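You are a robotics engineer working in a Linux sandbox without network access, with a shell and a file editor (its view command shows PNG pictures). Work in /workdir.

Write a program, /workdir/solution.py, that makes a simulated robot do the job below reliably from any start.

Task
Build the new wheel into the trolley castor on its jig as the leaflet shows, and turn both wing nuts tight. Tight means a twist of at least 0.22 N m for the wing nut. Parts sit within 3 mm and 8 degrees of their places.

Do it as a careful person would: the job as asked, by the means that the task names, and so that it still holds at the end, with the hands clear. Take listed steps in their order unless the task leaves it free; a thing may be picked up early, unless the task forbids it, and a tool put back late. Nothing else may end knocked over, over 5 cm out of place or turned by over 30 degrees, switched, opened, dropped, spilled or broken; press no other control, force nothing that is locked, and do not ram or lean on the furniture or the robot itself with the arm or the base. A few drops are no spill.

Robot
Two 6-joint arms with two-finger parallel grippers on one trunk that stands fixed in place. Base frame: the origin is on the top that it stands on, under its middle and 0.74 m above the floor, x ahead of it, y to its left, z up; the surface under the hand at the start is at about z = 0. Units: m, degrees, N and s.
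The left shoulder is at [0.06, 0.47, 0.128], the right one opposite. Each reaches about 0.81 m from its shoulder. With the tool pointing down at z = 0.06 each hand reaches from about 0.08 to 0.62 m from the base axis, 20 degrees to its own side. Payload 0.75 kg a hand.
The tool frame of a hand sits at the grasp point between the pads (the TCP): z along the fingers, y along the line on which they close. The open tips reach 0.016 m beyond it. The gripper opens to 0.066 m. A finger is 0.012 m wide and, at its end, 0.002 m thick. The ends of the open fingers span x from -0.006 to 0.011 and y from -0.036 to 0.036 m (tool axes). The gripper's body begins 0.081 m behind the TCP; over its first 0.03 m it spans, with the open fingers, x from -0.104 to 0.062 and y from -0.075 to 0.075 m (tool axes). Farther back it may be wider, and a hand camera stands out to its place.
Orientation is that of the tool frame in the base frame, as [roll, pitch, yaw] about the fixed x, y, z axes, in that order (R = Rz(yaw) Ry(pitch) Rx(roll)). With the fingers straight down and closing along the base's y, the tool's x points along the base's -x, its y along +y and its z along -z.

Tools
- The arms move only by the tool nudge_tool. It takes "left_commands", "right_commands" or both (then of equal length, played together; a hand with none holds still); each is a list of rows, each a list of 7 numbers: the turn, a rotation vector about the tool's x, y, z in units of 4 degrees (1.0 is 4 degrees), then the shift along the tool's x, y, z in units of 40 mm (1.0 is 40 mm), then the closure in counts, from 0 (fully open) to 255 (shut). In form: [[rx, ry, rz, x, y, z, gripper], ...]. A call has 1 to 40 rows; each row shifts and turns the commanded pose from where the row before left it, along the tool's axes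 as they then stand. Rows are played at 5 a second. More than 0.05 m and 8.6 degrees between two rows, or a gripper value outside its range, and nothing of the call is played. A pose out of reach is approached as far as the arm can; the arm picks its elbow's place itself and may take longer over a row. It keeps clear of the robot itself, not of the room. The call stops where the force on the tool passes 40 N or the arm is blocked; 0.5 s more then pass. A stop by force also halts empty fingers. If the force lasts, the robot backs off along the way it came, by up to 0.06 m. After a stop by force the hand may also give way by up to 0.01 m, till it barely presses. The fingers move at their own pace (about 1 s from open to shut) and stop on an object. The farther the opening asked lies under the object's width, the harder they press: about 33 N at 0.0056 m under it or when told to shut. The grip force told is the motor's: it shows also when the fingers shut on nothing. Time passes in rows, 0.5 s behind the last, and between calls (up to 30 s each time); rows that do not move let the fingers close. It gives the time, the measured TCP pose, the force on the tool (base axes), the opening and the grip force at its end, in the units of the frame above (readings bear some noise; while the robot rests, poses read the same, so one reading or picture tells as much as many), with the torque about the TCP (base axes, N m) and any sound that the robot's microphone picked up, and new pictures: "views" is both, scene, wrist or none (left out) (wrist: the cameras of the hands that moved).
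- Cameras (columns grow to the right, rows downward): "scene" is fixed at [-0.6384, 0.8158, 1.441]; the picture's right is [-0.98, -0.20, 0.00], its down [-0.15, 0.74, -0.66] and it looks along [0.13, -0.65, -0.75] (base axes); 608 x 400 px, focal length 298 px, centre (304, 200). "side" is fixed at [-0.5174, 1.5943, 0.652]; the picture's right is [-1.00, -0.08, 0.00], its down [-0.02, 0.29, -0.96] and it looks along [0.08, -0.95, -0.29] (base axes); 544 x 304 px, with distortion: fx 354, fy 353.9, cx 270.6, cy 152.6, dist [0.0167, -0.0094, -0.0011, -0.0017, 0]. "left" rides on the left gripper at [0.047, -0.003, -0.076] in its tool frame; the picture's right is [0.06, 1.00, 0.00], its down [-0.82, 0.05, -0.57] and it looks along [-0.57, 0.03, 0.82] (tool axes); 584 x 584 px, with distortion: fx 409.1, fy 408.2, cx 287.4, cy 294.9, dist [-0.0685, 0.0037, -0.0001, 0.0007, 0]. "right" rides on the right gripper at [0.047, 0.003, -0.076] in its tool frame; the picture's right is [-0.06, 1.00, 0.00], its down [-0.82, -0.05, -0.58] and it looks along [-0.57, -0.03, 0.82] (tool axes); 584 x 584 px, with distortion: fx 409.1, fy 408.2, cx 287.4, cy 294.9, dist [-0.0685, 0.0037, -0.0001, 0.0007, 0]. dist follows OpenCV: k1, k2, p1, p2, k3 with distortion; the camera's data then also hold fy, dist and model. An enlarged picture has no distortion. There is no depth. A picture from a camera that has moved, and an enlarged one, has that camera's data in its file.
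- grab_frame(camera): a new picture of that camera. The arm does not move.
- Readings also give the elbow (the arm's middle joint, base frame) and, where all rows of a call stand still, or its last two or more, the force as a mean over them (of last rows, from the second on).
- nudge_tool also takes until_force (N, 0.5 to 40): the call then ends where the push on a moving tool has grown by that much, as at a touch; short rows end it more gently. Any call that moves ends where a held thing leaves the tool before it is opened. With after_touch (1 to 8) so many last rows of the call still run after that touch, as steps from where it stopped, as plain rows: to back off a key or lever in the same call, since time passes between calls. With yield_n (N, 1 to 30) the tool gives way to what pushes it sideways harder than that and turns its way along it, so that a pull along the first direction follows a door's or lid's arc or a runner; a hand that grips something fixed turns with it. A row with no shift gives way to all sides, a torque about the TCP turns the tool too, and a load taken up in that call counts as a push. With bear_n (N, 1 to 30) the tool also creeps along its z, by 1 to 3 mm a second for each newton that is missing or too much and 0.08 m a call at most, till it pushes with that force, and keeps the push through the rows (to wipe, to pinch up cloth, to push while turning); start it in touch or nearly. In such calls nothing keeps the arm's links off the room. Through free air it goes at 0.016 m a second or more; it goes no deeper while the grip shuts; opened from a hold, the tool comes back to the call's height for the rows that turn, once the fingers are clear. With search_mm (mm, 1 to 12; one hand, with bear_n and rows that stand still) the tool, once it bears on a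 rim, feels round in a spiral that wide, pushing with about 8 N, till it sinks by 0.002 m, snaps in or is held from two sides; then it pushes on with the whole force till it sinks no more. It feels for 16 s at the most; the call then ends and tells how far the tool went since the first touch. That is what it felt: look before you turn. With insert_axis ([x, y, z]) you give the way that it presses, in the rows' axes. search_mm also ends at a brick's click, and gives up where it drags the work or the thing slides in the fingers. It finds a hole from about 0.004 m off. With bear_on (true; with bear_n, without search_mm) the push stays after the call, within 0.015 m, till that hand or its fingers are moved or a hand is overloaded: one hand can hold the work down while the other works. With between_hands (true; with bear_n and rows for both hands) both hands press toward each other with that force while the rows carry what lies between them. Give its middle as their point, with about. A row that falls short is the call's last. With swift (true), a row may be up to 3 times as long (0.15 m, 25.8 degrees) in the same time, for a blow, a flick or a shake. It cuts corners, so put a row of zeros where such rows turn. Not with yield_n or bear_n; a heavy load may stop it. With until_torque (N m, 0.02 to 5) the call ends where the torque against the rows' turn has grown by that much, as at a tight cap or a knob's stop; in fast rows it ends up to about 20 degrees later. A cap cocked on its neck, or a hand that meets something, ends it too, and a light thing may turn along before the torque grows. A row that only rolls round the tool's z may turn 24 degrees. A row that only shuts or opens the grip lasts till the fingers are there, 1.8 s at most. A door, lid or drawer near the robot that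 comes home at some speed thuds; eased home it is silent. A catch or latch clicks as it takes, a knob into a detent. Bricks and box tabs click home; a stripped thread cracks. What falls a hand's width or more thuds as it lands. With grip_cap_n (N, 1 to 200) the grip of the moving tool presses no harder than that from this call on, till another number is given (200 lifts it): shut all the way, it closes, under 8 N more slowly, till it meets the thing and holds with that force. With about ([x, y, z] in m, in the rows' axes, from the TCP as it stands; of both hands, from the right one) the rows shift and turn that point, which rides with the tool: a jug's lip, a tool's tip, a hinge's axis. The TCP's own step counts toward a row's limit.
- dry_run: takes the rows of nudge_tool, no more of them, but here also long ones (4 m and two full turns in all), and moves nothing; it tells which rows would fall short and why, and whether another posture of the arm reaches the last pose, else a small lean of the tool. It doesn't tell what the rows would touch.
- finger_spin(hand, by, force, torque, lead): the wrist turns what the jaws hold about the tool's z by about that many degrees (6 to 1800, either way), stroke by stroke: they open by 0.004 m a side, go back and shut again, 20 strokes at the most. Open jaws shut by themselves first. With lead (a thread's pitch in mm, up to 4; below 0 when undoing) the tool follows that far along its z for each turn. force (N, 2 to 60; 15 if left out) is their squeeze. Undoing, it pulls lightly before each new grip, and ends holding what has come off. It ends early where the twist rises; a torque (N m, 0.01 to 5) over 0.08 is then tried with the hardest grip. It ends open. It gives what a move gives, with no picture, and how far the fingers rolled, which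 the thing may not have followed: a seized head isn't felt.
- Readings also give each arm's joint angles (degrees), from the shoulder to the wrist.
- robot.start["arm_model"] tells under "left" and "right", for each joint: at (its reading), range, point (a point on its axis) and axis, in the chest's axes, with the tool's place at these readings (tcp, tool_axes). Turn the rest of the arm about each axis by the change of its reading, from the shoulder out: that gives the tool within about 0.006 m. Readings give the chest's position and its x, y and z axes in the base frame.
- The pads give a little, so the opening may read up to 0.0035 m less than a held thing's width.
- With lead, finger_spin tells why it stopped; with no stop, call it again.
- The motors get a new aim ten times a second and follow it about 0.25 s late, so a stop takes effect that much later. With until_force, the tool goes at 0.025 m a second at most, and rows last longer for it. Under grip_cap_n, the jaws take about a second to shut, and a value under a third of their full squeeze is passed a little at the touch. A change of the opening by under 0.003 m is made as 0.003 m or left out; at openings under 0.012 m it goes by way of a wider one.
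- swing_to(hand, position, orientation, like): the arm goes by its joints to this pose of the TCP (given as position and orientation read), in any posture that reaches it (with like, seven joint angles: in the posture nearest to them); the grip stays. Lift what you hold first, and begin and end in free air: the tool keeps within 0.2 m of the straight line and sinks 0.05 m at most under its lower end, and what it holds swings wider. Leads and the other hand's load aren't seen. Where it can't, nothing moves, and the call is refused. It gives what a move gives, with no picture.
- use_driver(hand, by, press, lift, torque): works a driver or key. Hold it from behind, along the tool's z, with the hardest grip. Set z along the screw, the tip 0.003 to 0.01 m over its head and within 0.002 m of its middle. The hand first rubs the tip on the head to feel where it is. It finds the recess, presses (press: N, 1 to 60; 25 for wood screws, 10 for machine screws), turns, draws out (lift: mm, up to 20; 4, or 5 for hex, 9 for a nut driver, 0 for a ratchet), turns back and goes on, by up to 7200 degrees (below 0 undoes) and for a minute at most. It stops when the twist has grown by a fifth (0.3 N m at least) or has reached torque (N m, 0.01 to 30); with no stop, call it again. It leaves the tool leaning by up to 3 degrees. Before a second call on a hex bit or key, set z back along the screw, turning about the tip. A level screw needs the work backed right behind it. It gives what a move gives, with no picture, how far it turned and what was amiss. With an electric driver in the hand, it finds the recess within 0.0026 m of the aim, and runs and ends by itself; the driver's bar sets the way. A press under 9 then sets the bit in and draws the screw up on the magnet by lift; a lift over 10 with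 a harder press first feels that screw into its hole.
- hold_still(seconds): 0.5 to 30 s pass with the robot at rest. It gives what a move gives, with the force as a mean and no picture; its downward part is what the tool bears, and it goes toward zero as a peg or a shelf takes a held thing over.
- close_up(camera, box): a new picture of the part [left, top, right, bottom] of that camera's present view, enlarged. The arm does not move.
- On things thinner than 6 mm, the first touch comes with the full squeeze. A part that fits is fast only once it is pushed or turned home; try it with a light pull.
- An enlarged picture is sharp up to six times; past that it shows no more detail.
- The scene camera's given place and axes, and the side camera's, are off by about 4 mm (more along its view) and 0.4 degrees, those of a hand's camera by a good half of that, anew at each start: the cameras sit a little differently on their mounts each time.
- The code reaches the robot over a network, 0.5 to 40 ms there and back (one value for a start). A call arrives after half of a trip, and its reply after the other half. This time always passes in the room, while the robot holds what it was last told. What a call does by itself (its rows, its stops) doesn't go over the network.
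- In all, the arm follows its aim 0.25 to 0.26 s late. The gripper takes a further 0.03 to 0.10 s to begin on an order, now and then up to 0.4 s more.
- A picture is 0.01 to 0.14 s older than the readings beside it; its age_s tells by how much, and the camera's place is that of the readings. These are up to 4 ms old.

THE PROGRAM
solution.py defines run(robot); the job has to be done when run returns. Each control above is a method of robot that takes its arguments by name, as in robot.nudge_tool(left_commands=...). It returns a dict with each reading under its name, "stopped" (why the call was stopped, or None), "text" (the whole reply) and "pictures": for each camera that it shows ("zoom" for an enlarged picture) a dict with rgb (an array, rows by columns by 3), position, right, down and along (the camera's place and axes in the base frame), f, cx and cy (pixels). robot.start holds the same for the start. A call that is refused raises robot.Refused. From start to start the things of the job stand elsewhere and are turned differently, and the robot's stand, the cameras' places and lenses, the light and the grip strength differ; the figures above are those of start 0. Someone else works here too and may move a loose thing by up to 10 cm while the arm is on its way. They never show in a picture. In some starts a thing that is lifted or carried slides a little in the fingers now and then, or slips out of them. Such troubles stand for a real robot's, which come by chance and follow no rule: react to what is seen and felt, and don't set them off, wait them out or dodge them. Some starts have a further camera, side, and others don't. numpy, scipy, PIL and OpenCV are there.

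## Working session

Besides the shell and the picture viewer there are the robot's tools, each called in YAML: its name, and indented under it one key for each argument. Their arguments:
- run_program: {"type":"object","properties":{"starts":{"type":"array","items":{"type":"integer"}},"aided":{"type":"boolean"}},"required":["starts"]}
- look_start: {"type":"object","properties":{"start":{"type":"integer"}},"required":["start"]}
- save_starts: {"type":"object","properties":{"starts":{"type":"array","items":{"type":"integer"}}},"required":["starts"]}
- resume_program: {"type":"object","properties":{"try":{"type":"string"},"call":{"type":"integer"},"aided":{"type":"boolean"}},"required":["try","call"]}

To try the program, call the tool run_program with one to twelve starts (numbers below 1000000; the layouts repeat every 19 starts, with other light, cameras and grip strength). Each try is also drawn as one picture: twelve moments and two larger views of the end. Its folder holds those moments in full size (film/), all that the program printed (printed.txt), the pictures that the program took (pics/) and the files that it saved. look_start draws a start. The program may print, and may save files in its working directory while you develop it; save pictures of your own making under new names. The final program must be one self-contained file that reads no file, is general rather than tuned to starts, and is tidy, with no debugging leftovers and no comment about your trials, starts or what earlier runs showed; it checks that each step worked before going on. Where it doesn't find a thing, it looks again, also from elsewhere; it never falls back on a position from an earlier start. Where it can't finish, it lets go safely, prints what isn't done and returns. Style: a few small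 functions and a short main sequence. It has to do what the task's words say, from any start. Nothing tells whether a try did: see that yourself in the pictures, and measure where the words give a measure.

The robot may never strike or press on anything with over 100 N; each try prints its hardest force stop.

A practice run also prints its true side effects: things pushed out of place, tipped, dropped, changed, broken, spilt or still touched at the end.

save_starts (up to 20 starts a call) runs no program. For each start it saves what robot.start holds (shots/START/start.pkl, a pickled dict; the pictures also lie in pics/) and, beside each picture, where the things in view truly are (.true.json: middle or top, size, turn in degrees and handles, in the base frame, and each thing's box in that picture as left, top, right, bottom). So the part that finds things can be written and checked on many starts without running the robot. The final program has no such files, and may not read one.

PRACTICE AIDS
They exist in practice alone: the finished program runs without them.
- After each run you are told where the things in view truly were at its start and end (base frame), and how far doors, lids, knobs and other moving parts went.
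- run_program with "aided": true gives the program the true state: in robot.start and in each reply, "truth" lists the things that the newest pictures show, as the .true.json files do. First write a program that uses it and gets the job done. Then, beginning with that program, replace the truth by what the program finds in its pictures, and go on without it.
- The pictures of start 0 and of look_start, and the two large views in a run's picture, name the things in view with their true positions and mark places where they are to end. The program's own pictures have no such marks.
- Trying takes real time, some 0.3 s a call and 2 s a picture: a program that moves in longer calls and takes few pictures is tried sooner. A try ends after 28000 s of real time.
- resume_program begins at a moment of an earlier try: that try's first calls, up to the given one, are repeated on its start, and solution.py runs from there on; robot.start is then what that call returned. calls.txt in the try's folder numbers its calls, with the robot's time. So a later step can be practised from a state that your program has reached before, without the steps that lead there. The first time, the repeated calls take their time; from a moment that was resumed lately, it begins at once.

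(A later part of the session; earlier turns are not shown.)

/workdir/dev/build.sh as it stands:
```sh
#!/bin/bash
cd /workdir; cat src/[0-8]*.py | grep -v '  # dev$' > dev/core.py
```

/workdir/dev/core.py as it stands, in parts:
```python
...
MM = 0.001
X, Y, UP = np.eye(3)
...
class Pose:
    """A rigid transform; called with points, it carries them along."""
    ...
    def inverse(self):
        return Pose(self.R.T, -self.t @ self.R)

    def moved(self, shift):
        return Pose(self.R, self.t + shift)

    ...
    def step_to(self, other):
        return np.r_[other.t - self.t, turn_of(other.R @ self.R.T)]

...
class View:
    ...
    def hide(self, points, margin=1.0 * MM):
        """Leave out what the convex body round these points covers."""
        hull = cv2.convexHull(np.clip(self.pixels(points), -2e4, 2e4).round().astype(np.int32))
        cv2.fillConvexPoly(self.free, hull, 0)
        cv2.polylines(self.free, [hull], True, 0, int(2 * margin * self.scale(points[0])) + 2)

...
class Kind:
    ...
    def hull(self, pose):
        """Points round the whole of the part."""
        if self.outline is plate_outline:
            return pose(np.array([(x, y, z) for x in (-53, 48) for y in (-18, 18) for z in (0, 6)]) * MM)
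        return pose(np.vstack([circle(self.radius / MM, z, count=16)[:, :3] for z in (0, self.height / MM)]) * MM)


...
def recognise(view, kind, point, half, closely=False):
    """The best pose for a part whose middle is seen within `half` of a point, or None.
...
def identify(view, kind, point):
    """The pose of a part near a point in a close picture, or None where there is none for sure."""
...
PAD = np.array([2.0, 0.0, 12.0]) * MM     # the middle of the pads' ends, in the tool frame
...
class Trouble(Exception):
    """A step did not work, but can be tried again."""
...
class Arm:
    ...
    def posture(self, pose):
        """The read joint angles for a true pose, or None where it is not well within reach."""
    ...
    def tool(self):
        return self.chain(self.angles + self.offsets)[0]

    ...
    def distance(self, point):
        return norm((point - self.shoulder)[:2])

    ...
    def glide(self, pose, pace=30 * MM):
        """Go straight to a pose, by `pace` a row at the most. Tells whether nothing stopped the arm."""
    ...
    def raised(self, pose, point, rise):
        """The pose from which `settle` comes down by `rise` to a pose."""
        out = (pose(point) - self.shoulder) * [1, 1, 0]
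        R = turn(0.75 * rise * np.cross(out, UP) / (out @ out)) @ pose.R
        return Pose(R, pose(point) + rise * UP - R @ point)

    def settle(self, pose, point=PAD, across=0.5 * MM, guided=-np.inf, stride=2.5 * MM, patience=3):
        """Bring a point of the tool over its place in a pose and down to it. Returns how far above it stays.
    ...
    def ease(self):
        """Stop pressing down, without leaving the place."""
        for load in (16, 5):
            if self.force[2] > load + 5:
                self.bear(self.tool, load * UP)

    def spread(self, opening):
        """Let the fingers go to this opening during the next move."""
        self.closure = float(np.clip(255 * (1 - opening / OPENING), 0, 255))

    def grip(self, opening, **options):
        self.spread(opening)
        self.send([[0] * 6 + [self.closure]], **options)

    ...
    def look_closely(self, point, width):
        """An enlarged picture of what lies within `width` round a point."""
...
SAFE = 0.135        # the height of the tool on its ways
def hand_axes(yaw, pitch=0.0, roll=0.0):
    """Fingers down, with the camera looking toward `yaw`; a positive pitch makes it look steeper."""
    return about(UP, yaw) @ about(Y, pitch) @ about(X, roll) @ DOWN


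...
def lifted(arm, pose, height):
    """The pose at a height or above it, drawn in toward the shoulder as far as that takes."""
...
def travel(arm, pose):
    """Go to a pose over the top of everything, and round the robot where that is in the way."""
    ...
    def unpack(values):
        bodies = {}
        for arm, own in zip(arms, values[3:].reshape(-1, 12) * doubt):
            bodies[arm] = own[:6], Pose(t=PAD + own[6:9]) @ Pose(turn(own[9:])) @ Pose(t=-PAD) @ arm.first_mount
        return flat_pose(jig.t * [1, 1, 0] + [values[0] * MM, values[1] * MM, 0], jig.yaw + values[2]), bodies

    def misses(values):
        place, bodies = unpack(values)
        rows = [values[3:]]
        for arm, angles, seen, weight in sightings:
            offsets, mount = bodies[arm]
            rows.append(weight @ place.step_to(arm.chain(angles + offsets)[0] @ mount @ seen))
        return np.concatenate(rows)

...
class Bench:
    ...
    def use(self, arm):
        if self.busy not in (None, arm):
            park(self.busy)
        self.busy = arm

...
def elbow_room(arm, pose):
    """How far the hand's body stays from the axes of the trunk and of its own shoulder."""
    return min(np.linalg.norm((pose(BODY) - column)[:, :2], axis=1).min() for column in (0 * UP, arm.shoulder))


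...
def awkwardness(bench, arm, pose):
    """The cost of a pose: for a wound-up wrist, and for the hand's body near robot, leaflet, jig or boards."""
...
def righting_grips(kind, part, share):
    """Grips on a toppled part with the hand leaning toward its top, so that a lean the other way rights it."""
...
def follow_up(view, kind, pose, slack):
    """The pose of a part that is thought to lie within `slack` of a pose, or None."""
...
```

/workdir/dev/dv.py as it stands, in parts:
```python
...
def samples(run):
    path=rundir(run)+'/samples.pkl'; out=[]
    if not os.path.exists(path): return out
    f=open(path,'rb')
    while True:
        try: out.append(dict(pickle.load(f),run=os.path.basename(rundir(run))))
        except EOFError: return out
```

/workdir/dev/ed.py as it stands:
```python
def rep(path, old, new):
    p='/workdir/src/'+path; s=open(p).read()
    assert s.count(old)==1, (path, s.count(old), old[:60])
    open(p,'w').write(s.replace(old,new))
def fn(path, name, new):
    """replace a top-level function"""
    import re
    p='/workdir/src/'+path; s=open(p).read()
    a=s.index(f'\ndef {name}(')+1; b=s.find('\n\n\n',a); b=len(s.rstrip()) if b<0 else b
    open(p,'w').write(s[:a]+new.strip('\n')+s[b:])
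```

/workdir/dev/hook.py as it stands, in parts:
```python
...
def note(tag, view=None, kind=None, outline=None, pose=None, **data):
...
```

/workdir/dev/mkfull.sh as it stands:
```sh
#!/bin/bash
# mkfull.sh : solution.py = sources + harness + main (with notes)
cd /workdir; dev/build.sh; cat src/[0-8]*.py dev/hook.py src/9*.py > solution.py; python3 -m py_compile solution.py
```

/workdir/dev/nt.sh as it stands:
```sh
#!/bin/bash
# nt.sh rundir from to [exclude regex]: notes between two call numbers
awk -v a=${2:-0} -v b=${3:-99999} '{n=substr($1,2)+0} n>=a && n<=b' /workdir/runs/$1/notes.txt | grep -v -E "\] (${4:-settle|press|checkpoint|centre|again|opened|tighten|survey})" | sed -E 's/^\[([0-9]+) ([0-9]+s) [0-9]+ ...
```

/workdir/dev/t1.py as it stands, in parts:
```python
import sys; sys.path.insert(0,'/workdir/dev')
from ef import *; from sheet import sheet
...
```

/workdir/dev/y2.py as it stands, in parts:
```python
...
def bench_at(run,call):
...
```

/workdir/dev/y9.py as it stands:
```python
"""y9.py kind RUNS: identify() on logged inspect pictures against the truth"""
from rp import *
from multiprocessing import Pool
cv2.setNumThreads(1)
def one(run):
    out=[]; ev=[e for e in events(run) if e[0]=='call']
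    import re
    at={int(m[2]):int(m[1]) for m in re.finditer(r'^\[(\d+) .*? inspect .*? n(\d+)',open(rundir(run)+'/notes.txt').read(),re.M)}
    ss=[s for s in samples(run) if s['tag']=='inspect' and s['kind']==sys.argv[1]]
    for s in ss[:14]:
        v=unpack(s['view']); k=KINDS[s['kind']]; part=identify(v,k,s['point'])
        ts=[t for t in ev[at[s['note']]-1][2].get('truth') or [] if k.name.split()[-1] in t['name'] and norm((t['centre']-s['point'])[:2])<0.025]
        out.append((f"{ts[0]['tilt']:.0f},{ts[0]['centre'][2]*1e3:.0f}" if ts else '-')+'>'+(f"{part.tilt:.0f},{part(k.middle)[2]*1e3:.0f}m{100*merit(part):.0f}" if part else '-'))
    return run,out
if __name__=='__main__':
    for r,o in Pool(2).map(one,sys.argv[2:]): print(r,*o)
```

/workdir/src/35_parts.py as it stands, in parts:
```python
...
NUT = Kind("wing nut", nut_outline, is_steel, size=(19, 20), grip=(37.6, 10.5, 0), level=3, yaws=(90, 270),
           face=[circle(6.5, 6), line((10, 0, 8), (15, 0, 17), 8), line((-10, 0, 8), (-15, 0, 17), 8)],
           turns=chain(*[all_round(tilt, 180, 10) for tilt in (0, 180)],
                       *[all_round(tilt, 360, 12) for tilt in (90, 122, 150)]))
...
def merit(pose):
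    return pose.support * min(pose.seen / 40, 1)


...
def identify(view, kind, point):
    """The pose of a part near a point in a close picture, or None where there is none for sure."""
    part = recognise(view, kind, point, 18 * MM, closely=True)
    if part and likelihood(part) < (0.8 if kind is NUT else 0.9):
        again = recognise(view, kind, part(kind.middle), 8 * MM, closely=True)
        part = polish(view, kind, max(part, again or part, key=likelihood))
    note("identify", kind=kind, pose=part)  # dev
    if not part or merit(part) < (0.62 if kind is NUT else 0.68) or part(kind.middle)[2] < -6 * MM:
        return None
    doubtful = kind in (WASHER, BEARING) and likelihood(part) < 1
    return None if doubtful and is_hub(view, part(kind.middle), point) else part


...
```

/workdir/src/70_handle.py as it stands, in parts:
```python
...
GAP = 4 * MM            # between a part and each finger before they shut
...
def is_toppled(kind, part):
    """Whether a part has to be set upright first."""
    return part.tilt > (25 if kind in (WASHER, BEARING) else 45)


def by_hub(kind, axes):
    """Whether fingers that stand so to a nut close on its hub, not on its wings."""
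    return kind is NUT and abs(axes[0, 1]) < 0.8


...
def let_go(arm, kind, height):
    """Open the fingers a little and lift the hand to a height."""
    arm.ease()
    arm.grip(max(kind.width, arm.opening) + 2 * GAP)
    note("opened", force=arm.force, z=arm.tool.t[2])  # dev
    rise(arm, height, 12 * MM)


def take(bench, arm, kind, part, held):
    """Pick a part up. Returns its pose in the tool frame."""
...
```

```bash
cd /workdir/dev; cat > /tmp/e2.py <<'EOF'
import sys; sys.path.insert(0,'/workdir/dev')
from ed import *
rep('35_parts.py','''    if not part or merit(part) < (0.62 if kind is NUT else 0.68) or part(kind.middle)[2] < -6 * MM:
''','''    if not part or merit(part) < (0.62 if kind is NUT else 0.68) or part(kind.face)[:, 2].min() < -6 * MM:
''')
EOF
python3 /tmp/e2.py; ./build.sh; python3 y9.py washer 35:104 31:71 31:72 31:73 30:57 30:66; python3 y9.py "wing nut" 35:104 35:105 35:93 35:94 33:87 34:87 33:85 33:86 33:81 30:66 30:67; python3 y9.py bearing 35:93 35:94 31:69 31:74 31:75 31:76
```

```text
35:104 0,17>1,18m100 0,17>0,17m100 ->- ->- ->40,-2m81 ->- ->- ->- ->- ->- ->- ->- ->- ->-
31:71 0,17>0,18m100 0,17>0,18m100 ->- 30,72>- 30,72>- ->- ->- ->- ->- 30,72>30,76m86 0,1>0,1m96 0,1>1,1m96 0,56>0,57m99
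31:72
31:73
30:57 0,17>1,17m99 0,1>2,1m94 0,17>1,17m96 ->- ->- ->- ->- ->- ->- ->- ->- ->- ->- ->-
30:66 0,17>0,17m100 0,17>0,16m100 ->- ->- ->- ->- ->- ->- ->- ->- ->- ->- ->- ->-
35:93 0,20>0,19m100 0,20>0,20m100
35:94 0,20>0,18m100 0,20>0,18m100
31:69 0,20>0,20m100 ->- 0,20>0,20m100 0,33>0,86m70 0,33>- 0,33>1,87m70 0,33>0,89m75 0,33>-
31:74 0,20>0,20m100 0,18>0,17m100 0,20>0,20m100
31:75 0,20>0,18m100
31:76 ->0,18m100 0,20>0,18m100multiprocessing.pool.RemoteTraceback: 
"""
Traceback (most recent call last):
  File "/workdir/dev/y9.py", line 12, in one
    ts=[t for t in ev[at[s['note']]-1][2].get('truth') or [] if k.name.split()[-1] in t['name'] and norm((t['centre']-s['point'])[:2])<0.025]
                   ~~^^^^^^^^^^^^^^^^^
IndexError: list index out of range
"""

The above exception was the direct cause of the following exception:

Traceback (most recent call last):
  File "/workdir/dev/y9.py", line 16, in <module>
    for r,o in Pool(2).map(one,sys.argv[2:]): print(r,*o)
               ~~~~~~~~~~~^^^^^^^^^^^^^^^^^^
IndexError: list index out of range
```

```bash
cd /workdir/dev; python3 y9.py "wing nut" 35:105 35:93 35:94 33:87 33:85 33:86 33:81 30:67 2>&1 | tail -8; cat > /tmp/q2.py <<'EOF'
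import sys; sys.path.insert(0,'/workdir/dev')
from y2 import *
for s in samples('35:104'):
    if s['tag']=='inspect' and s['note'] in (63,66,67,71,99):
        v=unpack(s['view']); nut=recognise(v,NUT,s['point'],18*MM,closely=True); n2=identify(v,NUT,s['point'])
        print(s['note'],(s['point']*1e3).round(), nut and (round(merit(nut),2),round(nut.tilt)), n2 and (round(merit(n2),2),round(n2.tilt),(n2.t*1e3).round()))
EOF
python3 /tmp/q2.py
```

```text
35:105 0,10>1,11m91 121,7>121,9m85 121,7>121,9m83 121,7>121,9m85 121,7>121,9m85 121,7>121,9m88 0,10>1,11m89
35:93 0,10>1,10m79 ->- ->- 121,7>121,7m89 121,7>121,6m83 0,10>1,9m77
35:94 0,10>1,11m88 20,12>5,14m76
33:87 0,10>1,10m86 ->- ->- 0,10>1,10m84 ->1,9m87 ->180,9m88 ->180,9m88 ->180,9m89 ->180,9m88 ->180,9m88 ->179,9m76 ->180,9m88 ->180,9m88 ->180,8m88
33:85 139,13>139,14m80 121,7>121,7m77 0,10>1,10m87 0,10>1,10m85
33:86 0,10>1,10m86 121,7>121,8m85 121,7>121,7m84 0,10>1,9m85
33:81 0,10>1,11m94 0,10>1,10m81 0,18>1,19m87 0,10>1,8m83
30:67 0,10>1,9m88 121,7>121,7m87 121,7>121,7m64 0,10>1,8m88
63 [ 199. -264.    5.] (0.68, 140) (0.84, 139, array([ 196., -260.,   22.]))
66 [ 203. -256.   -2.] (0.5, 142) (0.8, 139, array([ 197., -260.,   21.]))
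67 [ 203. -256.   -2.] (0.29, 178) None
71 [ 204. -262.   -1.] (0.33, 95) (0.81, 139, array([ 196., -261.,   22.]))
99 [ 202. -270.   -2.] (0.69, 142) (0.87, 139, array([ 194., -270.,   22.]))
```

```bash
cd /workdir
dev/mkfull.sh; rm -rf /tmp/src_036; cp -r src /tmp/src_036
```

```text
(no output)
```

run_program:
  starts: [102,103,106,107,108,109,110,112,113,114,123,124]
  aided: true

```text
start 102: the program ran to its end; ended at 1041 s after 787 calls; force stops 0; side effects: none; picture: runs/036_start102/film.png
truly, at the start (base frame, m): castor fork middle [0.283, -0.022, 0.041], turned -5.0 degrees; thread guard middle [0.255, 0.337, 0.019], turned 87.0 degrees; thread guard middle [0.251, 0.247, 0.019], turned 87.0 degrees; ball bearing middle [0.346, 0.352, 0.02], turned 87.0 degrees; ball bearing middle [0.34, 0.222, 0.02], turned 87.0 degrees; brass spacer middle [0.378, 0.333, 0.014], turned -27.0 degrees; new trolley wheel middle [0.311, -0.177, 0.027], turned 87.0 degrees; fork side plate middle [0.3, -0.296, 0.026], turned -3.0 degrees; flat washer middle [0.223, -0.132, 0.017], turned 87.0 degrees; flat washer middle [0.22, -0.187, 0.017], turned 87.0 degrees; wing nut middle [0.163, -0.215, 0.01], turned -170.0 degrees; wing nut middle [0.138, -0.335, 0.01], turned -93.0 degrees; castor leaflet middle [0.519, 0.055, 0.133], turned -92.0 degrees; hub parts board middle [0.298, 0.289, 0.01], turned -93.0 degrees; wheel board middle [0.278, -0.23, 0.01], turned -93.0 degrees
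truly, at the end (base frame, m): castor fork middle [0.283, -0.022, 0.041], turned -5.0 degrees; thread guard middle [0.224, -0.017, 0.059], turned 116.0 degrees; thread guard middle [0.223, -0.017, 0.027], turned 39.0 degrees; brass spacer middle [0.223, -0.017, 0.043], turned 43.0 degrees; new trolley wheel middle [0.223, -0.018, 0.043], turned 37.0 degrees; fork side plate middle [0.256, -0.019, 0.069], turned -5.0 degrees; flat washer middle [0.293, -0.024, 0.067], turned 44.0 degrees; wing nut middle [0.293, -0.023, 0.078], turned -86.0 degrees; hub parts board middle [0.297, 0.29, 0.01], turned -93.0 degrees; wheel board middle [0.278, -0.23, 0.01], turned -93.0 degrees
The castor is built and both wing nuts are tight.

start 103: the program ran to its end; ended at 1119 s after 873 calls; force stops 0; side effects: none; picture: runs/036_start103/film.png
truly, at the start (base frame, m): castor fork middle [0.227, 0.049, 0.041], turned -23.0 degrees; thread guard middle [0.18, 0.34, 0.019], turned 93.0 degrees; thread guard middle [0.185, 0.25, 0.019], turned 93.0 degrees; ball bearing middle [0.269, 0.365, 0.02], turned 93.0 degrees; ball bearing middle [0.276, 0.235, 0.02], turned 93.0 degrees; brass spacer middle [0.314, 0.26, 0.014], turned 134.0 degrees; new trolley wheel middle [0.29, -0.165, 0.027], turned 93.0 degrees; fork side plate middle [0.292, -0.285, 0.026], turned 3.0 degrees; wing nut middle [0.118, -0.184, 0.01], turned -173.0 degrees; castor leaflet middle [0.476, 0.056, 0.133], turned -86.0 degrees; wheel board middle [0.263, -0.221, 0.01], turned -87.0 degrees; hub parts board middle [0.228, 0.297, 0.01], turned -87.0 degrees
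truly, at the end (base frame, m): castor fork middle [0.227, 0.049, 0.041], turned -23.0 degrees; thread guard middle [0.172, 0.072, 0.059], turned 67.0 degrees; thread guard middle [0.172, 0.073, 0.027], turned 94.0 degrees; ball bearing middle [0.172, 0.072, 0.033], turned 37.0 degrees; ball bearing middle [0.172, 0.072, 0.052], turned 132.0 degrees; new trolley wheel middle [0.172, 0.072, 0.043], turned -170.0 degrees; fork side plate middle [0.202, 0.06, 0.069], turned -24.0 degrees; flat washer middle [0.236, 0.045, 0.067], turned 177.0 degrees; flat washer middle [0.172, 0.072, 0.066], turned 176.0 degrees; wing nut middle [0.172, 0.072, 0.077], turned -158.0 degrees; wing nut middle [0.236, 0.045, 0.078], turned -84.0 degrees; hub parts board middle [0.227, 0.298, 0.01], turned -87.0 degrees; wheel board middle [0.263, -0.221, 0.01], turned -87.0 degrees; castor leaflet middle [0.476, 0.056, 0.133], turned -86.0 degrees
Trying again: the wing nut is no longer where it was
The castor is built and both wing nuts are tight.

start 106: the program ran to its end; ended at 992 s after 765 calls; force stops 0; side effects: none; picture: runs/036_start106/film.png
truly, at the start (base frame, m): castor fork middle [0.212, 0.023, 0.041], turned 1.0 degrees; thread guard middle [0.201, 0.361, 0.019], turned 85.0 degrees; thread guard middle [0.193, 0.271, 0.019], turned 85.0 degrees; ball bearing middle [0.293, 0.372, 0.02], turned 85.0 degrees; ball bearing middle [0.28, 0.243, 0.02], turned 85.0 degrees; brass spacer middle [0.267, 0.341, 0.014], turned 120.0 degrees; new trolley wheel middle [0.218, -0.168, 0.026], turned 126.0 degrees; fork side plate middle [0.216, -0.274, 0.026], turned -5.0 degrees; flat washer middle [0.147, -0.106, 0.017], turned 85.0 degrees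; wing nut middle [0.103, -0.13, 0.01], turned -102.0 degrees; wing nut middle [0.044, -0.242, 0.01], turned 108.0 degrees; castor leaflet middle [0.453, 0.058, 0.133], turned -94.0 degrees; wheel board middle [0.197, -0.207, 0.01], turned -95.0 degrees; hub parts board middle [0.242, 0.312, 0.01], turned -95.0 degrees
truly, at the end (base frame, m): castor fork middle [0.212, 0.022, 0.041], turned 1.0 degrees; thread guard middle [0.152, 0.021, 0.027], turned 115.0 degrees; thread guard middle [0.152, 0.021, 0.059], turned 101.0 degrees; new trolley wheel middle [0.152, 0.021, 0.043], turned 95.0 degrees; fork side plate middle [0.184, 0.023, 0.069], turned 1.0 degrees; flat washer middle [0.222, 0.022, 0.067], turned 41.0 degrees; flat washer middle [0.152, 0.021, 0.066], turned -37.0 degrees; wing nut middle [0.222, 0.023, 0.078], turned -64.0 degrees; wing nut middle [0.152, 0.021, 0.077], turned 136.0 degrees; hub parts board middle [0.241, 0.312, 0.01], turned -95.0 degrees; wheel board middle [0.197, -0.207, 0.01], turned -95.0 degrees; castor leaflet middle [0.453, 0.058, 0.133], turned -94.0 degrees
The castor is built and both wing nuts are tight.

start 107: the program ran to its end; ended at 1555 s after 1085 calls; force stops 0; side effects: none; picture: runs/036_start107/film.png
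truly, at the start (base frame, m): castor fork middle [0.238, 0.106, 0.041], turned -170.0 degrees; thread guard middle [0.252, 0.352, 0.019], turned 87.0 degrees; thread guard middle [0.248, 0.263, 0.019], turned 87.0 degrees; ball bearing middle [0.343, 0.368, 0.02], turned 87.0 degrees; ball bearing middle [0.337, 0.238, 0.02], turned 87.0 degrees; brass spacer middle [0.308, 0.387, 0.014], turned -10.0 degrees; new trolley wheel middle [0.293, -0.171, 0.026], turned -157.0 degrees; fork side plate middle [0.3, -0.286, 0.026], turned -2.0 degrees; wing nut middle [0.177, -0.24, 0.01], turned -114.0 degrees; wing nut middle [0.137, -0.326, 0.01], turned 67.0 degrees; castor leaflet middle [0.51, 0.0, 0.133], turned -95.0 degrees; wheel board middle [0.277, -0.22, 0.01], turned -92.0 degrees; hub parts board middle [0.295, 0.305, 0.01], turned -93.0 degrees
truly, at the end (base frame, m): castor fork middle [0.238, 0.106, 0.041], turned -170.0 degrees; thread guard middle [0.297, 0.116, 0.059], turned 130.0 degrees; thread guard middle [0.297, 0.116, 0.027], turned 76.0 degrees; new trolley wheel middle [0.297, 0.116, 0.043], turned -72.0 degrees; fork side plate middle [0.265, 0.111, 0.069], turned -170.0 degrees; flat washer middle [0.228, 0.104, 0.067], turned 101.0 degrees; wing nut middle [0.228, 0.105, 0.078], turned -24.0 degrees; wing nut middle [0.297, 0.116, 0.077], turned 40.0 degrees; hub parts board middle [0.294, 0.306, 0.01], turned -93.0 degrees; wheel board middle [0.277, -0.22, 0.01], turned -92.0 degrees
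Trying again: the right arm was stopped in row 5 (right hand): the held thing left the tool; the commanded pose is now the measured one
Trying again: the left arm was stopped in row 5 (left hand): the held thing left the tool; the commanded pose is now the measured one
The castor is built and both wing nuts are tight.

start 108: the program ran to its end; ended at 1164 s after 893 calls; force stops 0; side effects: none; picture: runs/036_start108/film.png
truly, at the start (base frame, m): castor fork middle [0.224, -0.002, 0.041], turned -22.0 degrees; thread guard middle [0.217, 0.308, 0.019], turned 88.0 degrees; thread guard middle [0.214, 0.218, 0.019], turned 88.0 degrees; ball bearing middle [0.307, 0.325, 0.02], turned 88.0 degrees; ball bearing middle [0.303, 0.195, 0.02], turned 88.0 degrees; brass spacer middle [0.356, 0.299, 0.007], turned 87.0 degrees; new trolley wheel middle [0.297, -0.191, 0.027], turned 91.0 degrees; fork side plate middle [0.293, -0.311, 0.026], turned 1.0 degrees; wing nut middle [0.123, -0.345, 0.01], turned -11.0 degrees; wing nut middle [0.185, -0.175, 0.018], turned 44.0 degrees; castor leaflet middle [0.478, 0.061, 0.133], turned -92.0 degrees; wheel board middle [0.267, -0.247, 0.01], turned -89.0 degrees; hub parts board middle [0.26, 0.261, 0.01], turned -92.0 degrees
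truly, at the end (base frame, m): castor fork middle [0.224, -0.002, 0.041], turned -23.0 degrees; thread guard middle [0.169, 0.021, 0.027], turned 20.0 degrees; thread guard middle [0.169, 0.021, 0.059], turned 98.0 degrees; ball bearing middle [0.169, 0.021, 0.033], turned -146.0 degrees; ball bearing middle [0.169, 0.021, 0.052], turned -130.0 degrees; new trolley wheel middle [0.169, 0.021, 0.043], turned 37.0 degrees; fork side plate middle [0.199, 0.009, 0.069], turned -23.0 degrees; flat washer middle [0.233, -0.006, 0.067], turned 31.0 degrees; flat washer middle [0.168, 0.021, 0.066], turned -51.0 degrees; wing nut middle [0.233, -0.006, 0.078], turned -70.0 degrees; wing nut middle [0.169, 0.021, 0.077], turned -38.0 degrees; hub parts board middle [0.258, 0.261, 0.01], turned -92.0 degrees; wheel board middle [0.267, -0.247, 0.01], turned -89.0 degrees; castor leaflet middle [0.478, 0.061, 0.133], turned -92.0 degrees
The castor is built and both wing nuts are tight.

start 109: the program ran to its end; ended at 1023 s after 799 calls; force stops 0; side effects: none; picture: runs/036_start109/film.png
truly, at the start (base frame, m): castor fork middle [0.276, -0.023, 0.041], turned -153.0 degrees; thread guard middle [0.283, 0.301, 0.019], turned 84.0 degrees; thread guard middle [0.273, 0.211, 0.019], turned 84.0 degrees; ball bearing middle [0.375, 0.31, 0.02], turned 84.0 degrees; ball bearing middle [0.36, 0.181, 0.02], turned 84.0 degrees; brass spacer middle [0.326, 0.18, 0.014], turned -83.0 degrees; new trolley wheel middle [0.306, -0.215, 0.027], turned 84.0 degrees; fork side plate middle [0.287, -0.334, 0.026], turned -6.0 degrees; castor leaflet middle [0.516, -0.017, 0.133], turned -98.0 degrees; hub parts board middle [0.323, 0.251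, 0.01], turned -96.0 degrees; wheel board middle [0.27, -0.267, 0.01], turned -96.0 degrees
truly, at the end (base frame, m): castor fork middle [0.276, -0.022, 0.041], turned -153.0 degrees; thread guard middle [0.329, 0.005, 0.027], turned -6.0 degrees; thread guard middle [0.329, 0.006, 0.059], turned -26.0 degrees; ball bearing middle [0.329, 0.005, 0.052], turned -29.0 degrees; brass spacer middle [0.329, 0.006, 0.043], turned -35.0 degrees; new trolley wheel middle [0.328, 0.005, 0.043], turned 80.0 degrees; fork side plate middle [0.3, -0.009, 0.069], turned -153.0 degrees; flat washer middle [0.266, -0.025, 0.067], turned 2.0 degrees; flat washer middle [0.329, 0.005, 0.066], turned 20.0 degrees; wing nut middle [0.329, 0.005, 0.077], turned -168.0 degrees; wing nut middle [0.267, -0.027, 0.078], turned 100.0 degrees; wheel board middle [0.27, -0.267, 0.01], turned -96.0 degrees; hub parts board middle [0.323, 0.251, 0.01], turned -96.0 degrees; small bathroom cleaner bottle middle [0.337, 0.445, -0.229], turned 174.0 degrees
The castor is built and both wing nuts are tight.

start 110: the program ran to its end; ended at 1084 s after 849 calls; force stops 0; side effects: none; picture: runs/036_start110/film.png
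truly, at the start (base frame, m): castor fork middle [0.276, 0.016, 0.041], turned -59.0 degrees; thread guard middle [0.273, 0.316, 0.019], turned 85.0 degrees; thread guard middle [0.265, 0.227, 0.019], turned 85.0 degrees; ball bearing middle [0.365, 0.328, 0.02], turned 85.0 degrees; ball bearing middle [0.353, 0.198, 0.02], turned 85.0 degrees; brass spacer middle [0.326, 0.343, 0.014], turned -74.0 degrees; new trolley wheel middle [0.302, -0.196, 0.027], turned 84.0 degrees; fork side plate middle [0.286, -0.315, 0.026], turned -6.0 degrees; castor leaflet middle [0.511, -0.029, 0.133], turned -97.0 degrees; hub parts board middle [0.314, 0.267, 0.01], turned -95.0 degrees; wheel board middle [0.267, -0.248, 0.01], turned -96.0 degrees
truly, at the end (base frame, m): castor fork middle [0.276, 0.016, 0.041], turned -59.0 degrees; thread guard middle [0.246, 0.068, 0.059], turned 83.0 degrees; thread guard middle [0.245, 0.067, 0.027], turned 73.0 degrees; new trolley wheel middle [0.245, 0.067, 0.043], turned 145.0 degrees; fork side plate middle [0.263, 0.04, 0.069], turned -60.0 degrees; flat washer middle [0.281, 0.007, 0.067], turned 133.0 degrees; flat washer middle [0.246, 0.068, 0.066], turned 56.0 degrees; wing nut middle [0.281, 0.007, 0.078], turned 102.0 degrees; wing nut middle [0.246, 0.068, 0.077], turned 30.0 degrees; wheel board middle [0.267, -0.248, 0.01], turned -95.0 degrees; hub parts board middle [0.313, 0.268, 0.01], turned -96.0 degrees
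The castor is built and both wing nuts are tight.

start 112: the program ran to its end; ended at 1225 s after 921 calls; force stops 0; side effects: none; picture: runs/036_start112/film.png
truly, at the start (base frame, m): castor fork middle [0.152, 0.046, 0.041], turned 83.0 degrees; thread guard middle [0.171, 0.324, 0.019], turned 91.0 degrees; thread guard middle [0.172, 0.234, 0.019], turned 91.0 degrees; ball bearing middle [0.261, 0.345, 0.02], turned 91.0 degrees; ball bearing middle [0.262, 0.215, 0.02], turned 91.0 degrees; brass spacer middle [0.312, 0.294, 0.007], turned -92.0 degrees; new trolley wheel middle [0.256, -0.185, 0.027], turned 91.0 degrees; fork side plate middle [0.252, -0.305, 0.026], turned 1.0 degrees; castor leaflet middle [0.458, 0.022, 0.133], turned -89.0 degrees; wheel board middle [0.227, -0.24, 0.01], turned -89.0 degrees; hub parts board middle [0.216, 0.28, 0.01], turned -89.0 degrees; small toilet gel bottle middle [0.251, -0.177, -0.171], turned -69.0 degrees
truly, at the end (base frame, m): castor fork middle [0.152, 0.046, 0.041], turned 83.0 degrees; thread guard middle [0.144, -0.013, 0.059], turned -23.0 degrees; thread guard middle [0.144, -0.013, 0.027], turned 36.0 degrees; new trolley wheel middle [0.144, -0.014, 0.043], turned 69.0 degrees; fork side plate middle [0.148, 0.019, 0.069], turned 83.0 degrees; flat washer middle [0.153, 0.056, 0.067], turned 87.0 degrees; flat washer middle [0.144, -0.013, 0.066], turned 75.0 degrees; wing nut middle [0.153, 0.056, 0.078], turned 93.0 degrees; wing nut middle [0.144, -0.013, 0.077], turned 113.0 degrees; hub parts board middle [0.215, 0.281, 0.01], turned -89.0 degrees; wheel board middle [0.227, -0.24, 0.01], turned -89.0 degrees; shelf divider middle [0.195, 0.273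, -0.214], turned -89.0 degrees; small bathroom cleaner bottle middle [0.207, 0.475, -0.229], turned -179.0 degrees; small bathroom cleaner bottle middle [0.288, 0.476, -0.229], turned 1.0 degrees; small toilet gel bottle middle [0.251, -0.177, -0.171], turned -69.0 degrees; wire basket middle [0.329, 0.476, -0.23], turned -89.0 degrees
The castor is built and both wing nuts are tight.

start 113: the program ran to its end; ended at 1026 s after 787 calls; force stops 0; side effects: none; picture: runs/036_start113/film.png
truly, at the start (base frame, m): castor fork middle [0.252, 0.021, 0.041], turned 29.0 degrees; thread guard middle [0.239, 0.327, 0.019], turned 96.0 degrees; thread guard middle [0.249, 0.238, 0.019], turned 96.0 degrees; ball bearing middle [0.327, 0.357, 0.02], turned 96.0 degrees; ball bearing middle [0.341, 0.227, 0.02], turned 96.0 degrees; brass spacer middle [0.321, 0.262, 0.014], turned 10.0 degrees; new trolley wheel middle [0.272, -0.192, 0.025], turned 8.0 degrees; fork side plate middle [0.295, -0.301, 0.026], turned -2.0 degrees; wing nut middle [0.17, -0.22, 0.012], turned -173.0 degrees; wing nut middle [0.124, -0.258, 0.01], turned -105.0 degrees; castor leaflet middle [0.502, 0.022, 0.133], turned -92.0 degrees; wheel board middle [0.272, -0.235, 0.01], turned -92.0 degrees; hub parts board middle [0.289, 0.287, 0.01], turned -84.0 degrees
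truly, at the end (base frame, m): castor fork middle [0.251, 0.021, 0.041], turned 29.0 degrees; thread guard middle [0.199, -0.007, 0.059], turned -39.0 degrees; thread guard middle [0.199, -0.007, 0.027], turned 0.0 degrees; new trolley wheel middle [0.199, -0.008, 0.043], turned -7.0 degrees; fork side plate middle [0.227, 0.008, 0.069], turned 28.0 degrees; flat washer middle [0.26, 0.025, 0.067], turned 71.0 degrees; flat washer middle [0.198, -0.008, 0.066], turned 7.0 degrees; wing nut middle [0.26, 0.026, 0.078], turned 104.0 degrees; wing nut middle [0.199, -0.007, 0.077], turned -16.0 degrees; hub parts board middle [0.287, 0.289, 0.01], turned -84.0 degrees; wheel board middle [0.272, -0.235, 0.01], turned -92.0 degrees
The castor is built and both wing nuts are tight.

start 114: the program ran to its end; ended at 1218 s after 891 calls; force stops 0; side effects: none; picture: runs/036_start114/film.png
truly, at the start (base frame, m): castor fork middle [0.273, 0.055, 0.041], turned 137.0 degrees; thread guard middle [0.235, 0.331, 0.019], turned 88.0 degrees; thread guard middle [0.233, 0.241, 0.019], turned 88.0 degrees; ball bearing middle [0.326, 0.348, 0.02], turned 88.0 degrees; ball bearing middle [0.322, 0.218, 0.02], turned 88.0 degrees; brass spacer middle [0.383, 0.388, 0.007], turned -61.0 degrees; new trolley wheel middle [0.321, -0.183, 0.027], turned 91.0 degrees; fork side plate middle [0.318, -0.303, 0.026], turned 1.0 degrees; hub parts board middle [0.279, 0.285, 0.01], turned -92.0 degrees; wheel board middle [0.292, -0.239, 0.01], turned -89.0 degrees; castor leaflet middle [0.513, 0.035, 0.133], turned -88.0 degrees
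truly, at the end (base frame, m): castor fork middle [0.273, 0.055, 0.041], turned 137.0 degrees; thread guard middle [0.317, 0.014, 0.027], turned 26.0 degrees; thread guard middle [0.317, 0.014, 0.059], turned 18.0 degrees; new trolley wheel middle [0.317, 0.014, 0.043], turned 166.0 degrees; fork side plate middle [0.293, 0.037, 0.069], turned 137.0 degrees; flat washer middle [0.266, 0.062, 0.067], turned 133.0 degrees; flat washer middle [0.317, 0.014, 0.066], turned 82.0 degrees; wing nut middle [0.317, 0.014, 0.077], turned 20.0 degrees; wing nut middle [0.266, 0.062, 0.078], turned -15.0 degrees; hub parts board middle [0.275, 0.288, 0.01], turned -92.0 degrees; wheel board middle [0.292, -0.239, 0.01], turned -89.0 degrees
Trying again: the right arm was stopped in row 3 (right hand): the held thing left the tool; the commanded pose is now the measured one
The castor is built and both wing nuts are tight.

start 123: the program ran to its end; ended at 1034 s after 784 calls; force stops 0; side effects: none; picture: runs/036_start123/film.png
truly, at the start (base frame, m): castor fork middle [0.228, -0.007, 0.041], turned -86.0 degrees; thread guard middle [0.189, 0.271, 0.019], turned 95.0 degrees; thread guard middle [0.197, 0.182, 0.019], turned 95.0 degrees; ball bearing middle [0.288, 0.17, 0.02], turned 95.0 degrees; brass spacer middle [0.321, 0.23, 0.014], turned -168.0 degrees; new trolley wheel middle [0.309, -0.217, 0.027], turned 94.0 degrees; fork side plate middle [0.312, -0.337, 0.026], turned 4.0 degrees; castor leaflet middle [0.485, 0.01, 0.133], turned -89.0 degrees; wheel board middle [0.283, -0.274, 0.01], turned -86.0 degrees; hub parts board middle [0.238, 0.23, 0.01], turned -85.0 degrees
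truly, at the end (base frame, m): castor fork middle [0.228, -0.007, 0.041], turned -86.0 degrees; thread guard middle [0.224, 0.053, 0.059], turned -6.0 degrees; thread guard middle [0.224, 0.053, 0.027], turned 55.0 degrees; ball bearing middle [0.224, 0.053, 0.052], turned 82.0 degrees; ball bearing middle [0.224, 0.053, 0.033], turned 91.0 degrees; brass spacer middle [0.224, 0.053, 0.043], turned -171.0 degrees; new trolley wheel middle [0.224, 0.053, 0.043], turned 116.0 degrees; fork side plate middle [0.226, 0.021, 0.068], turned -86.0 degrees; wing nut middle [0.196, -0.268, 0.013], turned 152.0 degrees; wheel board middle [0.283, -0.274, 0.01], turned -86.0 degrees; hub parts board middle [0.237, 0.231, 0.01], turned -85.0 degrees
Trying again: the right arm cannot reach [ 0.189 -0.274  0.043]
Trying again: the right arm cannot reach [ 0.189 -0.274  0.042]
Trying again: the right arm cannot reach [ 0.189 -0.274  0.043]
Trying again: the right arm cannot reach [ 0.189 -0.274  0.043]
Trying again: the right arm cannot reach [ 0.189 -0.274  0.043]
Trying again: the right arm cannot reach [ 0.189 -0.274  0.043]
Trying again: the right arm cannot reach [ 0.189 -0.274  0.043]
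Trying again: the right arm cannot reach [ 0.189 -0.274  0.043]
Trying again: the right arm cannot reach [ 0.189 -0.274  0.043]
Trying again: the right arm cannot reach [ 0.189 -0.274  0.042]
Stopped: the wing nut could not be built in. Not built in: wing nut

start 124: the program ran to its end; ended at 1342 s after 983 calls; force stops 0; side effects: none; picture: runs/036_start124/film.png
truly, at the start (base frame, m): castor fork middle [0.237, -0.085, 0.041], turned -177.0 degrees; thread guard middle [0.198, 0.283, 0.019], turned 97.0 degrees; thread guard middle [0.208, 0.193, 0.019], turned 97.0 degrees; ball bearing middle [0.3, 0.184, 0.02], turned 97.0 degrees; brass spacer middle [0.324, 0.252, 0.014], turned -148.0 degrees; new trolley wheel middle [0.315, -0.216, 0.027], turned 94.0 degrees; fork side plate middle [0.319, -0.336, 0.026], turned 4.0 degrees; flat washer middle [0.223, -0.182, 0.017], turned 94.0 degrees; flat washer middle [0.226, -0.237, 0.017], turned 94.0 degrees; castor leaflet middle [0.502, 0.032, 0.133], turned -86.0 degrees; hub parts board middle [0.248, 0.243, 0.01], turned -83.0 degrees; wheel board middle [0.289, -0.273, 0.01], turned -86.0 degrees
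truly, at the end (base frame, m): castor fork middle [0.237, -0.085, 0.041], turned -177.0 degrees; thread guard middle [0.296, -0.082, 0.027], turned -44.0 degrees; thread guard middle [0.297, -0.082, 0.059], turned -58.0 degrees; ball bearing middle [0.297, -0.082, 0.052], turned -36.0 degrees; ball bearing middle [0.297, -0.081, 0.033], turned 0.0 degrees; brass spacer middle [0.297, -0.082, 0.043], turned -74.0 degrees; new trolley wheel middle [0.297, -0.081, 0.043], turned -23.0 degrees; fork side plate middle [0.264, -0.084, 0.069], turned -178.0 degrees; flat washer middle [0.227, -0.085, 0.067], turned 53.0 degrees; wing nut middle [0.227, -0.085, 0.078], turned 104.0 degrees; wing nut middle [0.297, -0.082, 0.077], turned -27.0 degrees; wheel board middle [0.289, -0.273, 0.01], turned -86.0 degrees; hub parts board middle [0.247, 0.244, 0.01], turned -83.0 degrees
The castor is built and both wing nuts are tight.
```

```bash
cd /workdir; grep -n "=====" runs/036_start123/notes.txt | tail -2; dev/nt.sh 036_start123 600 720 "settle|press|checkpoint|centre|opened|tighten|stroke|tip|placed" | head -30; ls runs/036_start123/state*
```

```text
377:[460 539s 1381] ===== wing nut 
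562:[652 767s 2265] ===== wing nut 
635 STOPPED why=stopped in row 37 (right hand): the torque grew by the amount asked; the commanded pose is now the measured one
652 ===== nut 
655 jig shift=[-0.71,0.09,1.15,-0.48,0.47,-0.1] at=[228.9,-6.4,1.2] tilt=0.7 sup=0.95/115
658 identify nut at=[195.8,-260.7,21.8] tilt=138.6 sup=0.82/125
658 inspect nut n074 at=[195.8,-260.7,21.8] tilt=138.6 sup=0.82/125
659 hindrance mm=0
659 grip arm=right ready=False lean=106.31
662 survey n075 spot=[120.0,-180.0,0.0]
662 spot at=[100.0,-212.0,0.0] room=84.78
665 free nut n076 at=[194.6,-261.4,21.7] tilt=138.6 sup=0.86/84
665 again shift=[-1.22,-0.66,-0.15,0.64,4.76,5.42] support=0.86
665 TROUBLE why=the right arm cannot reach [ 0.189 -0.274 0.043] at=[190.04,-271.78,47.14]
668 jig shift=[-0.85,0.29,1.06,-0.45,0.62,-0.04] at=[228.8,-6.2,1.1] tilt=0.8 sup=0.94/116
671 identify nut at=[195.9,-260.4,21.4] tilt=138.9 sup=0.81/123
671 inspect nut n077 at=[195.9,-260.4,21.4] tilt=138.9 sup=0.81/123
672 hindrance mm=0
672 grip arm=right ready=False lean=106.73
675 survey n078 spot=[120.0,-180.0,0.0]
675 spot at=[104.0,-204.0,0.0] room=84.0
678 free nut n079 at=[194.6,-261.5,21.5] tilt=138.9 sup=0.84/82
678 again shift=[-1.36,-1.04,0.1,0.67,4.9,5.92] support=0.84
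678 TROUBLE why=the right arm cannot reach [ 0.189 -0.274 0.042] at=[190.88,-271.44,46.66]
681 jig shift=[-1.07,0.35,1.01,-0.4,0.46,-0.04] at=[228.6,-6.2,1.0] tilt=0.6 sup=0.94/114
684 identify nut at=[195.9,-260.6,21.1] tilt=138.9 sup=0.81/123
684 inspect nut n080 at=[195.9,-260.6,21.1] tilt=138.9 sup=0.81/123
685 hindrance mm=0
685 grip arm=right ready=False lean=106.79
688 survey n081 spot=[120.0,-180.0,0.0]
688 spot at=[112.0,-96.0,0.0] room=70.3
691 free nut n082 at=[194.7,-261.6,21.8] tilt=138.9 sup=0.84/82
runs/036_start123/state_132.pkl
runs/036_start123/state_167.pkl
runs/036_start123/state_210.pkl
runs/036_start123/state_283.pkl
runs/036_start123/state_318.pkl
runs/036_start123/state_36.pkl
runs/036_start123/state_387.pkl
runs/036_start123/state_420.pkl
runs/036_start123/state_460.pkl
runs/036_start123/state_652.pkl
runs/036_start123/state_70.pkl
```

```bash
cd /workdir/dev; cat > /tmp/q3.py <<'EOF'
import sys; sys.path.insert(0,'/workdir/dev')
from y2 import *
b,_=bench_at('36:123',658); arm=b.arms[1]
print(np.degrees(arm.limits).round().tolist())
s=[s for s in samples('36:123') if s['tag']=='inspect' and s['note']==74][0]
v=unpack(s['view']); part=identify(v,NUT,s['point'])
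f=[s for s in samples('36:123') if s['tag']=='follow' and s['note']==76][0]
p2=follow_up(unpack(f['view']),NUT,f['pose'],5*MM)
for share in (1,.75,.5,0):
    for g in righting_grips(NUT,part,share):
      for q in (part,p2):
        p=q@g.inverse(); r=arm.raised(p,PAD,18*MM)
        print(share, round(p.yaw), round(180-p.tilt), round(awkwardness(b,arm,p),2), round(elbow_room(arm,p),3), arm.posture(p) is not None and np.degrees(arm.posture(p)).round(), arm.posture(r) is not None and np.degrees(arm.posture(r)).round())
EOF
python3 /tmp/q3.py
```

```text
[[-175.0, 175.0], [-104.0, 70.0], [2.0, 178.0], [-175.0, 175.0], [-105.0, 126.0], [-175.0, 175.0]]Traceback (most recent call last):
  File "/tmp/q3.py", line 8, in <module>
    p2=follow_up(unpack(f['view']),NUT,f['pose'],5*MM)
  File "/workdir/dev/core.py", line 1390, in follow_up
    part = home_in(view, kind, pose, slack)
  File "/workdir/dev/core.py", line 506, in home_in
    sight = pose(kind.middle) - view.camera.t
            ~~~~^^^^^^^^^^^^^
TypeError: 'tuple' object is not callable
```

```bash
cd /workdir/dev; sed -i "s/NUT,f\['pose'\],5/NUT,Pose(*f['pose']),5/" /tmp/q3.py; python3 /tmp/q3.py
```

```text
[[-175.0, 175.0], [-104.0, 70.0], [2.0, 178.0], [-175.0, 175.0], [-105.0, 126.0], [-175.0, 175.0]]
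1 75 41 inf 0.069 False False
1 77 38 inf 0.068 False False
1 -100 49 inf 0.139 False False
1 -100 47 inf 0.138 False False
0.75 71 33 2.33 0.077 [  74.  -19.  162.  -66.   21. -113.] [  76.  -25.  163.  -63.   24. -116.]
0.75 74 30 inf 0.075 False [  66.  -27.  163.  -40.   16. -148.]
0.75 -106 39 1.18 0.143 [ 74. -19. 166. -92.  19.  93.] [ 76. -26. 167. -85.  21.  86.]
0.75 -104 36 inf 0.143 False False
0.5 68 25 1.59 0.09 [  74.  -16.  155.  -42.   29. -136.] [  75.  -21.  156.  -42.   31. -136.]
0.5 72 21 2.04 0.086 [  67.  -17.  155.  -28.   25. -159.] [  68.  -23.  156.  -28.   27. -159.]
0.5 -110 28 0.35 0.152 [ 74. -17. 157. -50.  25.  52.] [ 75. -22. 158. -49.  28.  51.]
0.5 -107 25 0.12 0.151 [ 67. -19. 157. -32.  20.  25.] [ 67. -24. 158. -32.  22.  24.]
0 63 17 1.13 0.125 [  72.   -5.  141.  -24.   48. -153.] [  72.  -10.  142.  -24.   49. -153.]
0 68 12 1.29 0.123 [  68.   -6.  141.  -19.   47. -166.] [  69.  -11.  142.  -19.   48. -165.]
0 -117 17 0.08 0.181 [ 71.  -4. 140. -24.  48.  26.] [ 72.  -9. 141. -24.  49.  27.]
0 -112 12 0.04 0.18 [ 68.  -5. 140. -19.  47.  14.] [ 69. -10. 141. -19.  48.  15.]
```

```bash
cd /workdir/dev; cat > /tmp/e3.py <<'EOF'
import sys; sys.path.insert(0,'/workdir/dev')
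from ed import *
fn('70_handle.py','take','''def take(bench, arm, kind, part, held):
    """Pick a part up. Returns its pose in the tool frame. Till it has worked, the grip counts as a miss."""
    clear, planned = max(kind.height - kind.hold, 4 * MM) + 9 * MM, part @ held.inverse()
    bench.misses.append(planned)
    bench.use(arm)
    arm.spread(kind.width + 2 * GAP + 4 * MM * is_toppled(kind, part))
    travel(arm, planned.moved((clear + 5 * MM) * UP))
    before = part  # dev
    part = follow_up(arm.look_closely(part(kind.middle), 2 * kind.radius + 25 * MM), kind, part, 5 * MM)
    if part is None:
        raise Trouble(f"the {kind.name} is no longer where it was")
    note("again", shift=before.step_to(part), support=part.support)  # dev
    bench.tried, pose = [], part @ held.inverse()
    if arm.posture(pose) is None or arm.posture(arm.raised(pose, PAD, clear)) is None:
        pose = planned.moved(pose(PAD) - planned(PAD))
    arm.glide(arm.raised(pose, PAD, clear))
    arm.settle(pose, across=0.8 * MM, stride=3.5 * MM, patience=2)
    arm.ease()
    least = 14 * MM if by_hub(kind, held.R.T) else kind.width - 4.5 * MM
    held = arm.tool.inverse() @ part
    held.t[1] -= held(UP * kind.hold)[1]
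    arm.grip(0)
    note("gripped", opening=arm.opening, force=arm.reply[f"{arm.name}_grip_force"])  # dev
    for view in bench.views:
        view.hide(kind.hull(part), 4 * MM)
    gripped = least < arm.opening < kind.width + 1.5 * MM
    if not (gripped and arm.glide(lifted(arm, arm.tool, arm.tool.t[2] + 24 * MM), 5 * MM)):
        let_go(arm, kind, pose.t[2] + 30 * MM)
        raise Trouble(f"the {kind.name} did not come up in the fingers")
    bench.left = None
    bench.misses.pop()
    return held
''')
EOF
python3 /tmp/e3.py; ./build.sh; grep -n "posture(" ../src/*.py | grep -v "def posture"
```

```text
../src/40_arm.py:159:        goal, start = self.posture(pose), self.tool
../src/50_calib.py:25:        if arm.posture(above) is not None:
../src/50_calib.py:130:        yield from [pose for pose in options if arm.posture(pose) is not None][:1]
../src/60_find.py:80:    start, above, there = (arm.posture(step) for step in (lifted(arm, arm.tool, SAFE), lifted(arm, pose, SAFE), pose))
../src/60_find.py:89:    angles, body, room = arm.posture(pose), pose(BODY), elbow_room(arm, pose)
../src/60_find.py:115:        if arm.posture(pose) is not None:
../src/70_handle.py:84:        return all(arm.posture(step) is not None for step in steps)
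../src/70_handle.py:108:                     and (ready or arm.posture(pose.moved(25 * MM * UP)) is not None)]
../src/70_handle.py:150:    if arm.posture(pose) is None or arm.posture(arm.raised(pose, PAD, clear)) is None:
../src/70_handle.py:192:    pose = easiest(bench, arm, [pose for pose in poses if arm.posture(pose.moved(0.03 * UP)) is not None], cost)
```

```bash
cd /workdir/dev; cat > /tmp/q4.py <<'EOF'
import sys; sys.path.insert(0,'/workdir/dev')
from y2 import *
b,_=bench_at('36:123',658); arm=b.arms[1]; rng=np.random.default_rng(0); n=0; bad=[]
for i in range(1500):
    p=np.array([rng.uniform(0.0,.42),rng.uniform(-.42,.05),0.025]); pitch=rng.uniform(-47,38); yaw=rng.uniform(0,360)
    pose=Pose(hand_axes(yaw,pitch),p)
    if np.isfinite(awkwardness(b,arm,pose)) and arm.distance(p)>0.17 and arm.posture(pose.moved(0.025*UP)) is not None:
        n+=1
        if arm.posture(lifted(arm,pose,SAFE)) is None: bad.append((round(arm.distance(p),2),round(pitch),np.degrees(arm.posture(pose)).round().tolist()))
print(n,len(bad)); print(*bad[:14],sep='\n')
EOF
python3 /tmp/q4.py
```

```text
1060 3
(0.37, 26, [68.0, 3.0, 135.0, 11.0, 16.0, 164.0])
(0.41, 14, [64.0, 13.0, 116.0, -4.0, 37.0, -170.0])
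(0.46, 22, [45.0, 19.0, 109.0, 5.0, 30.0, 169.0])
```

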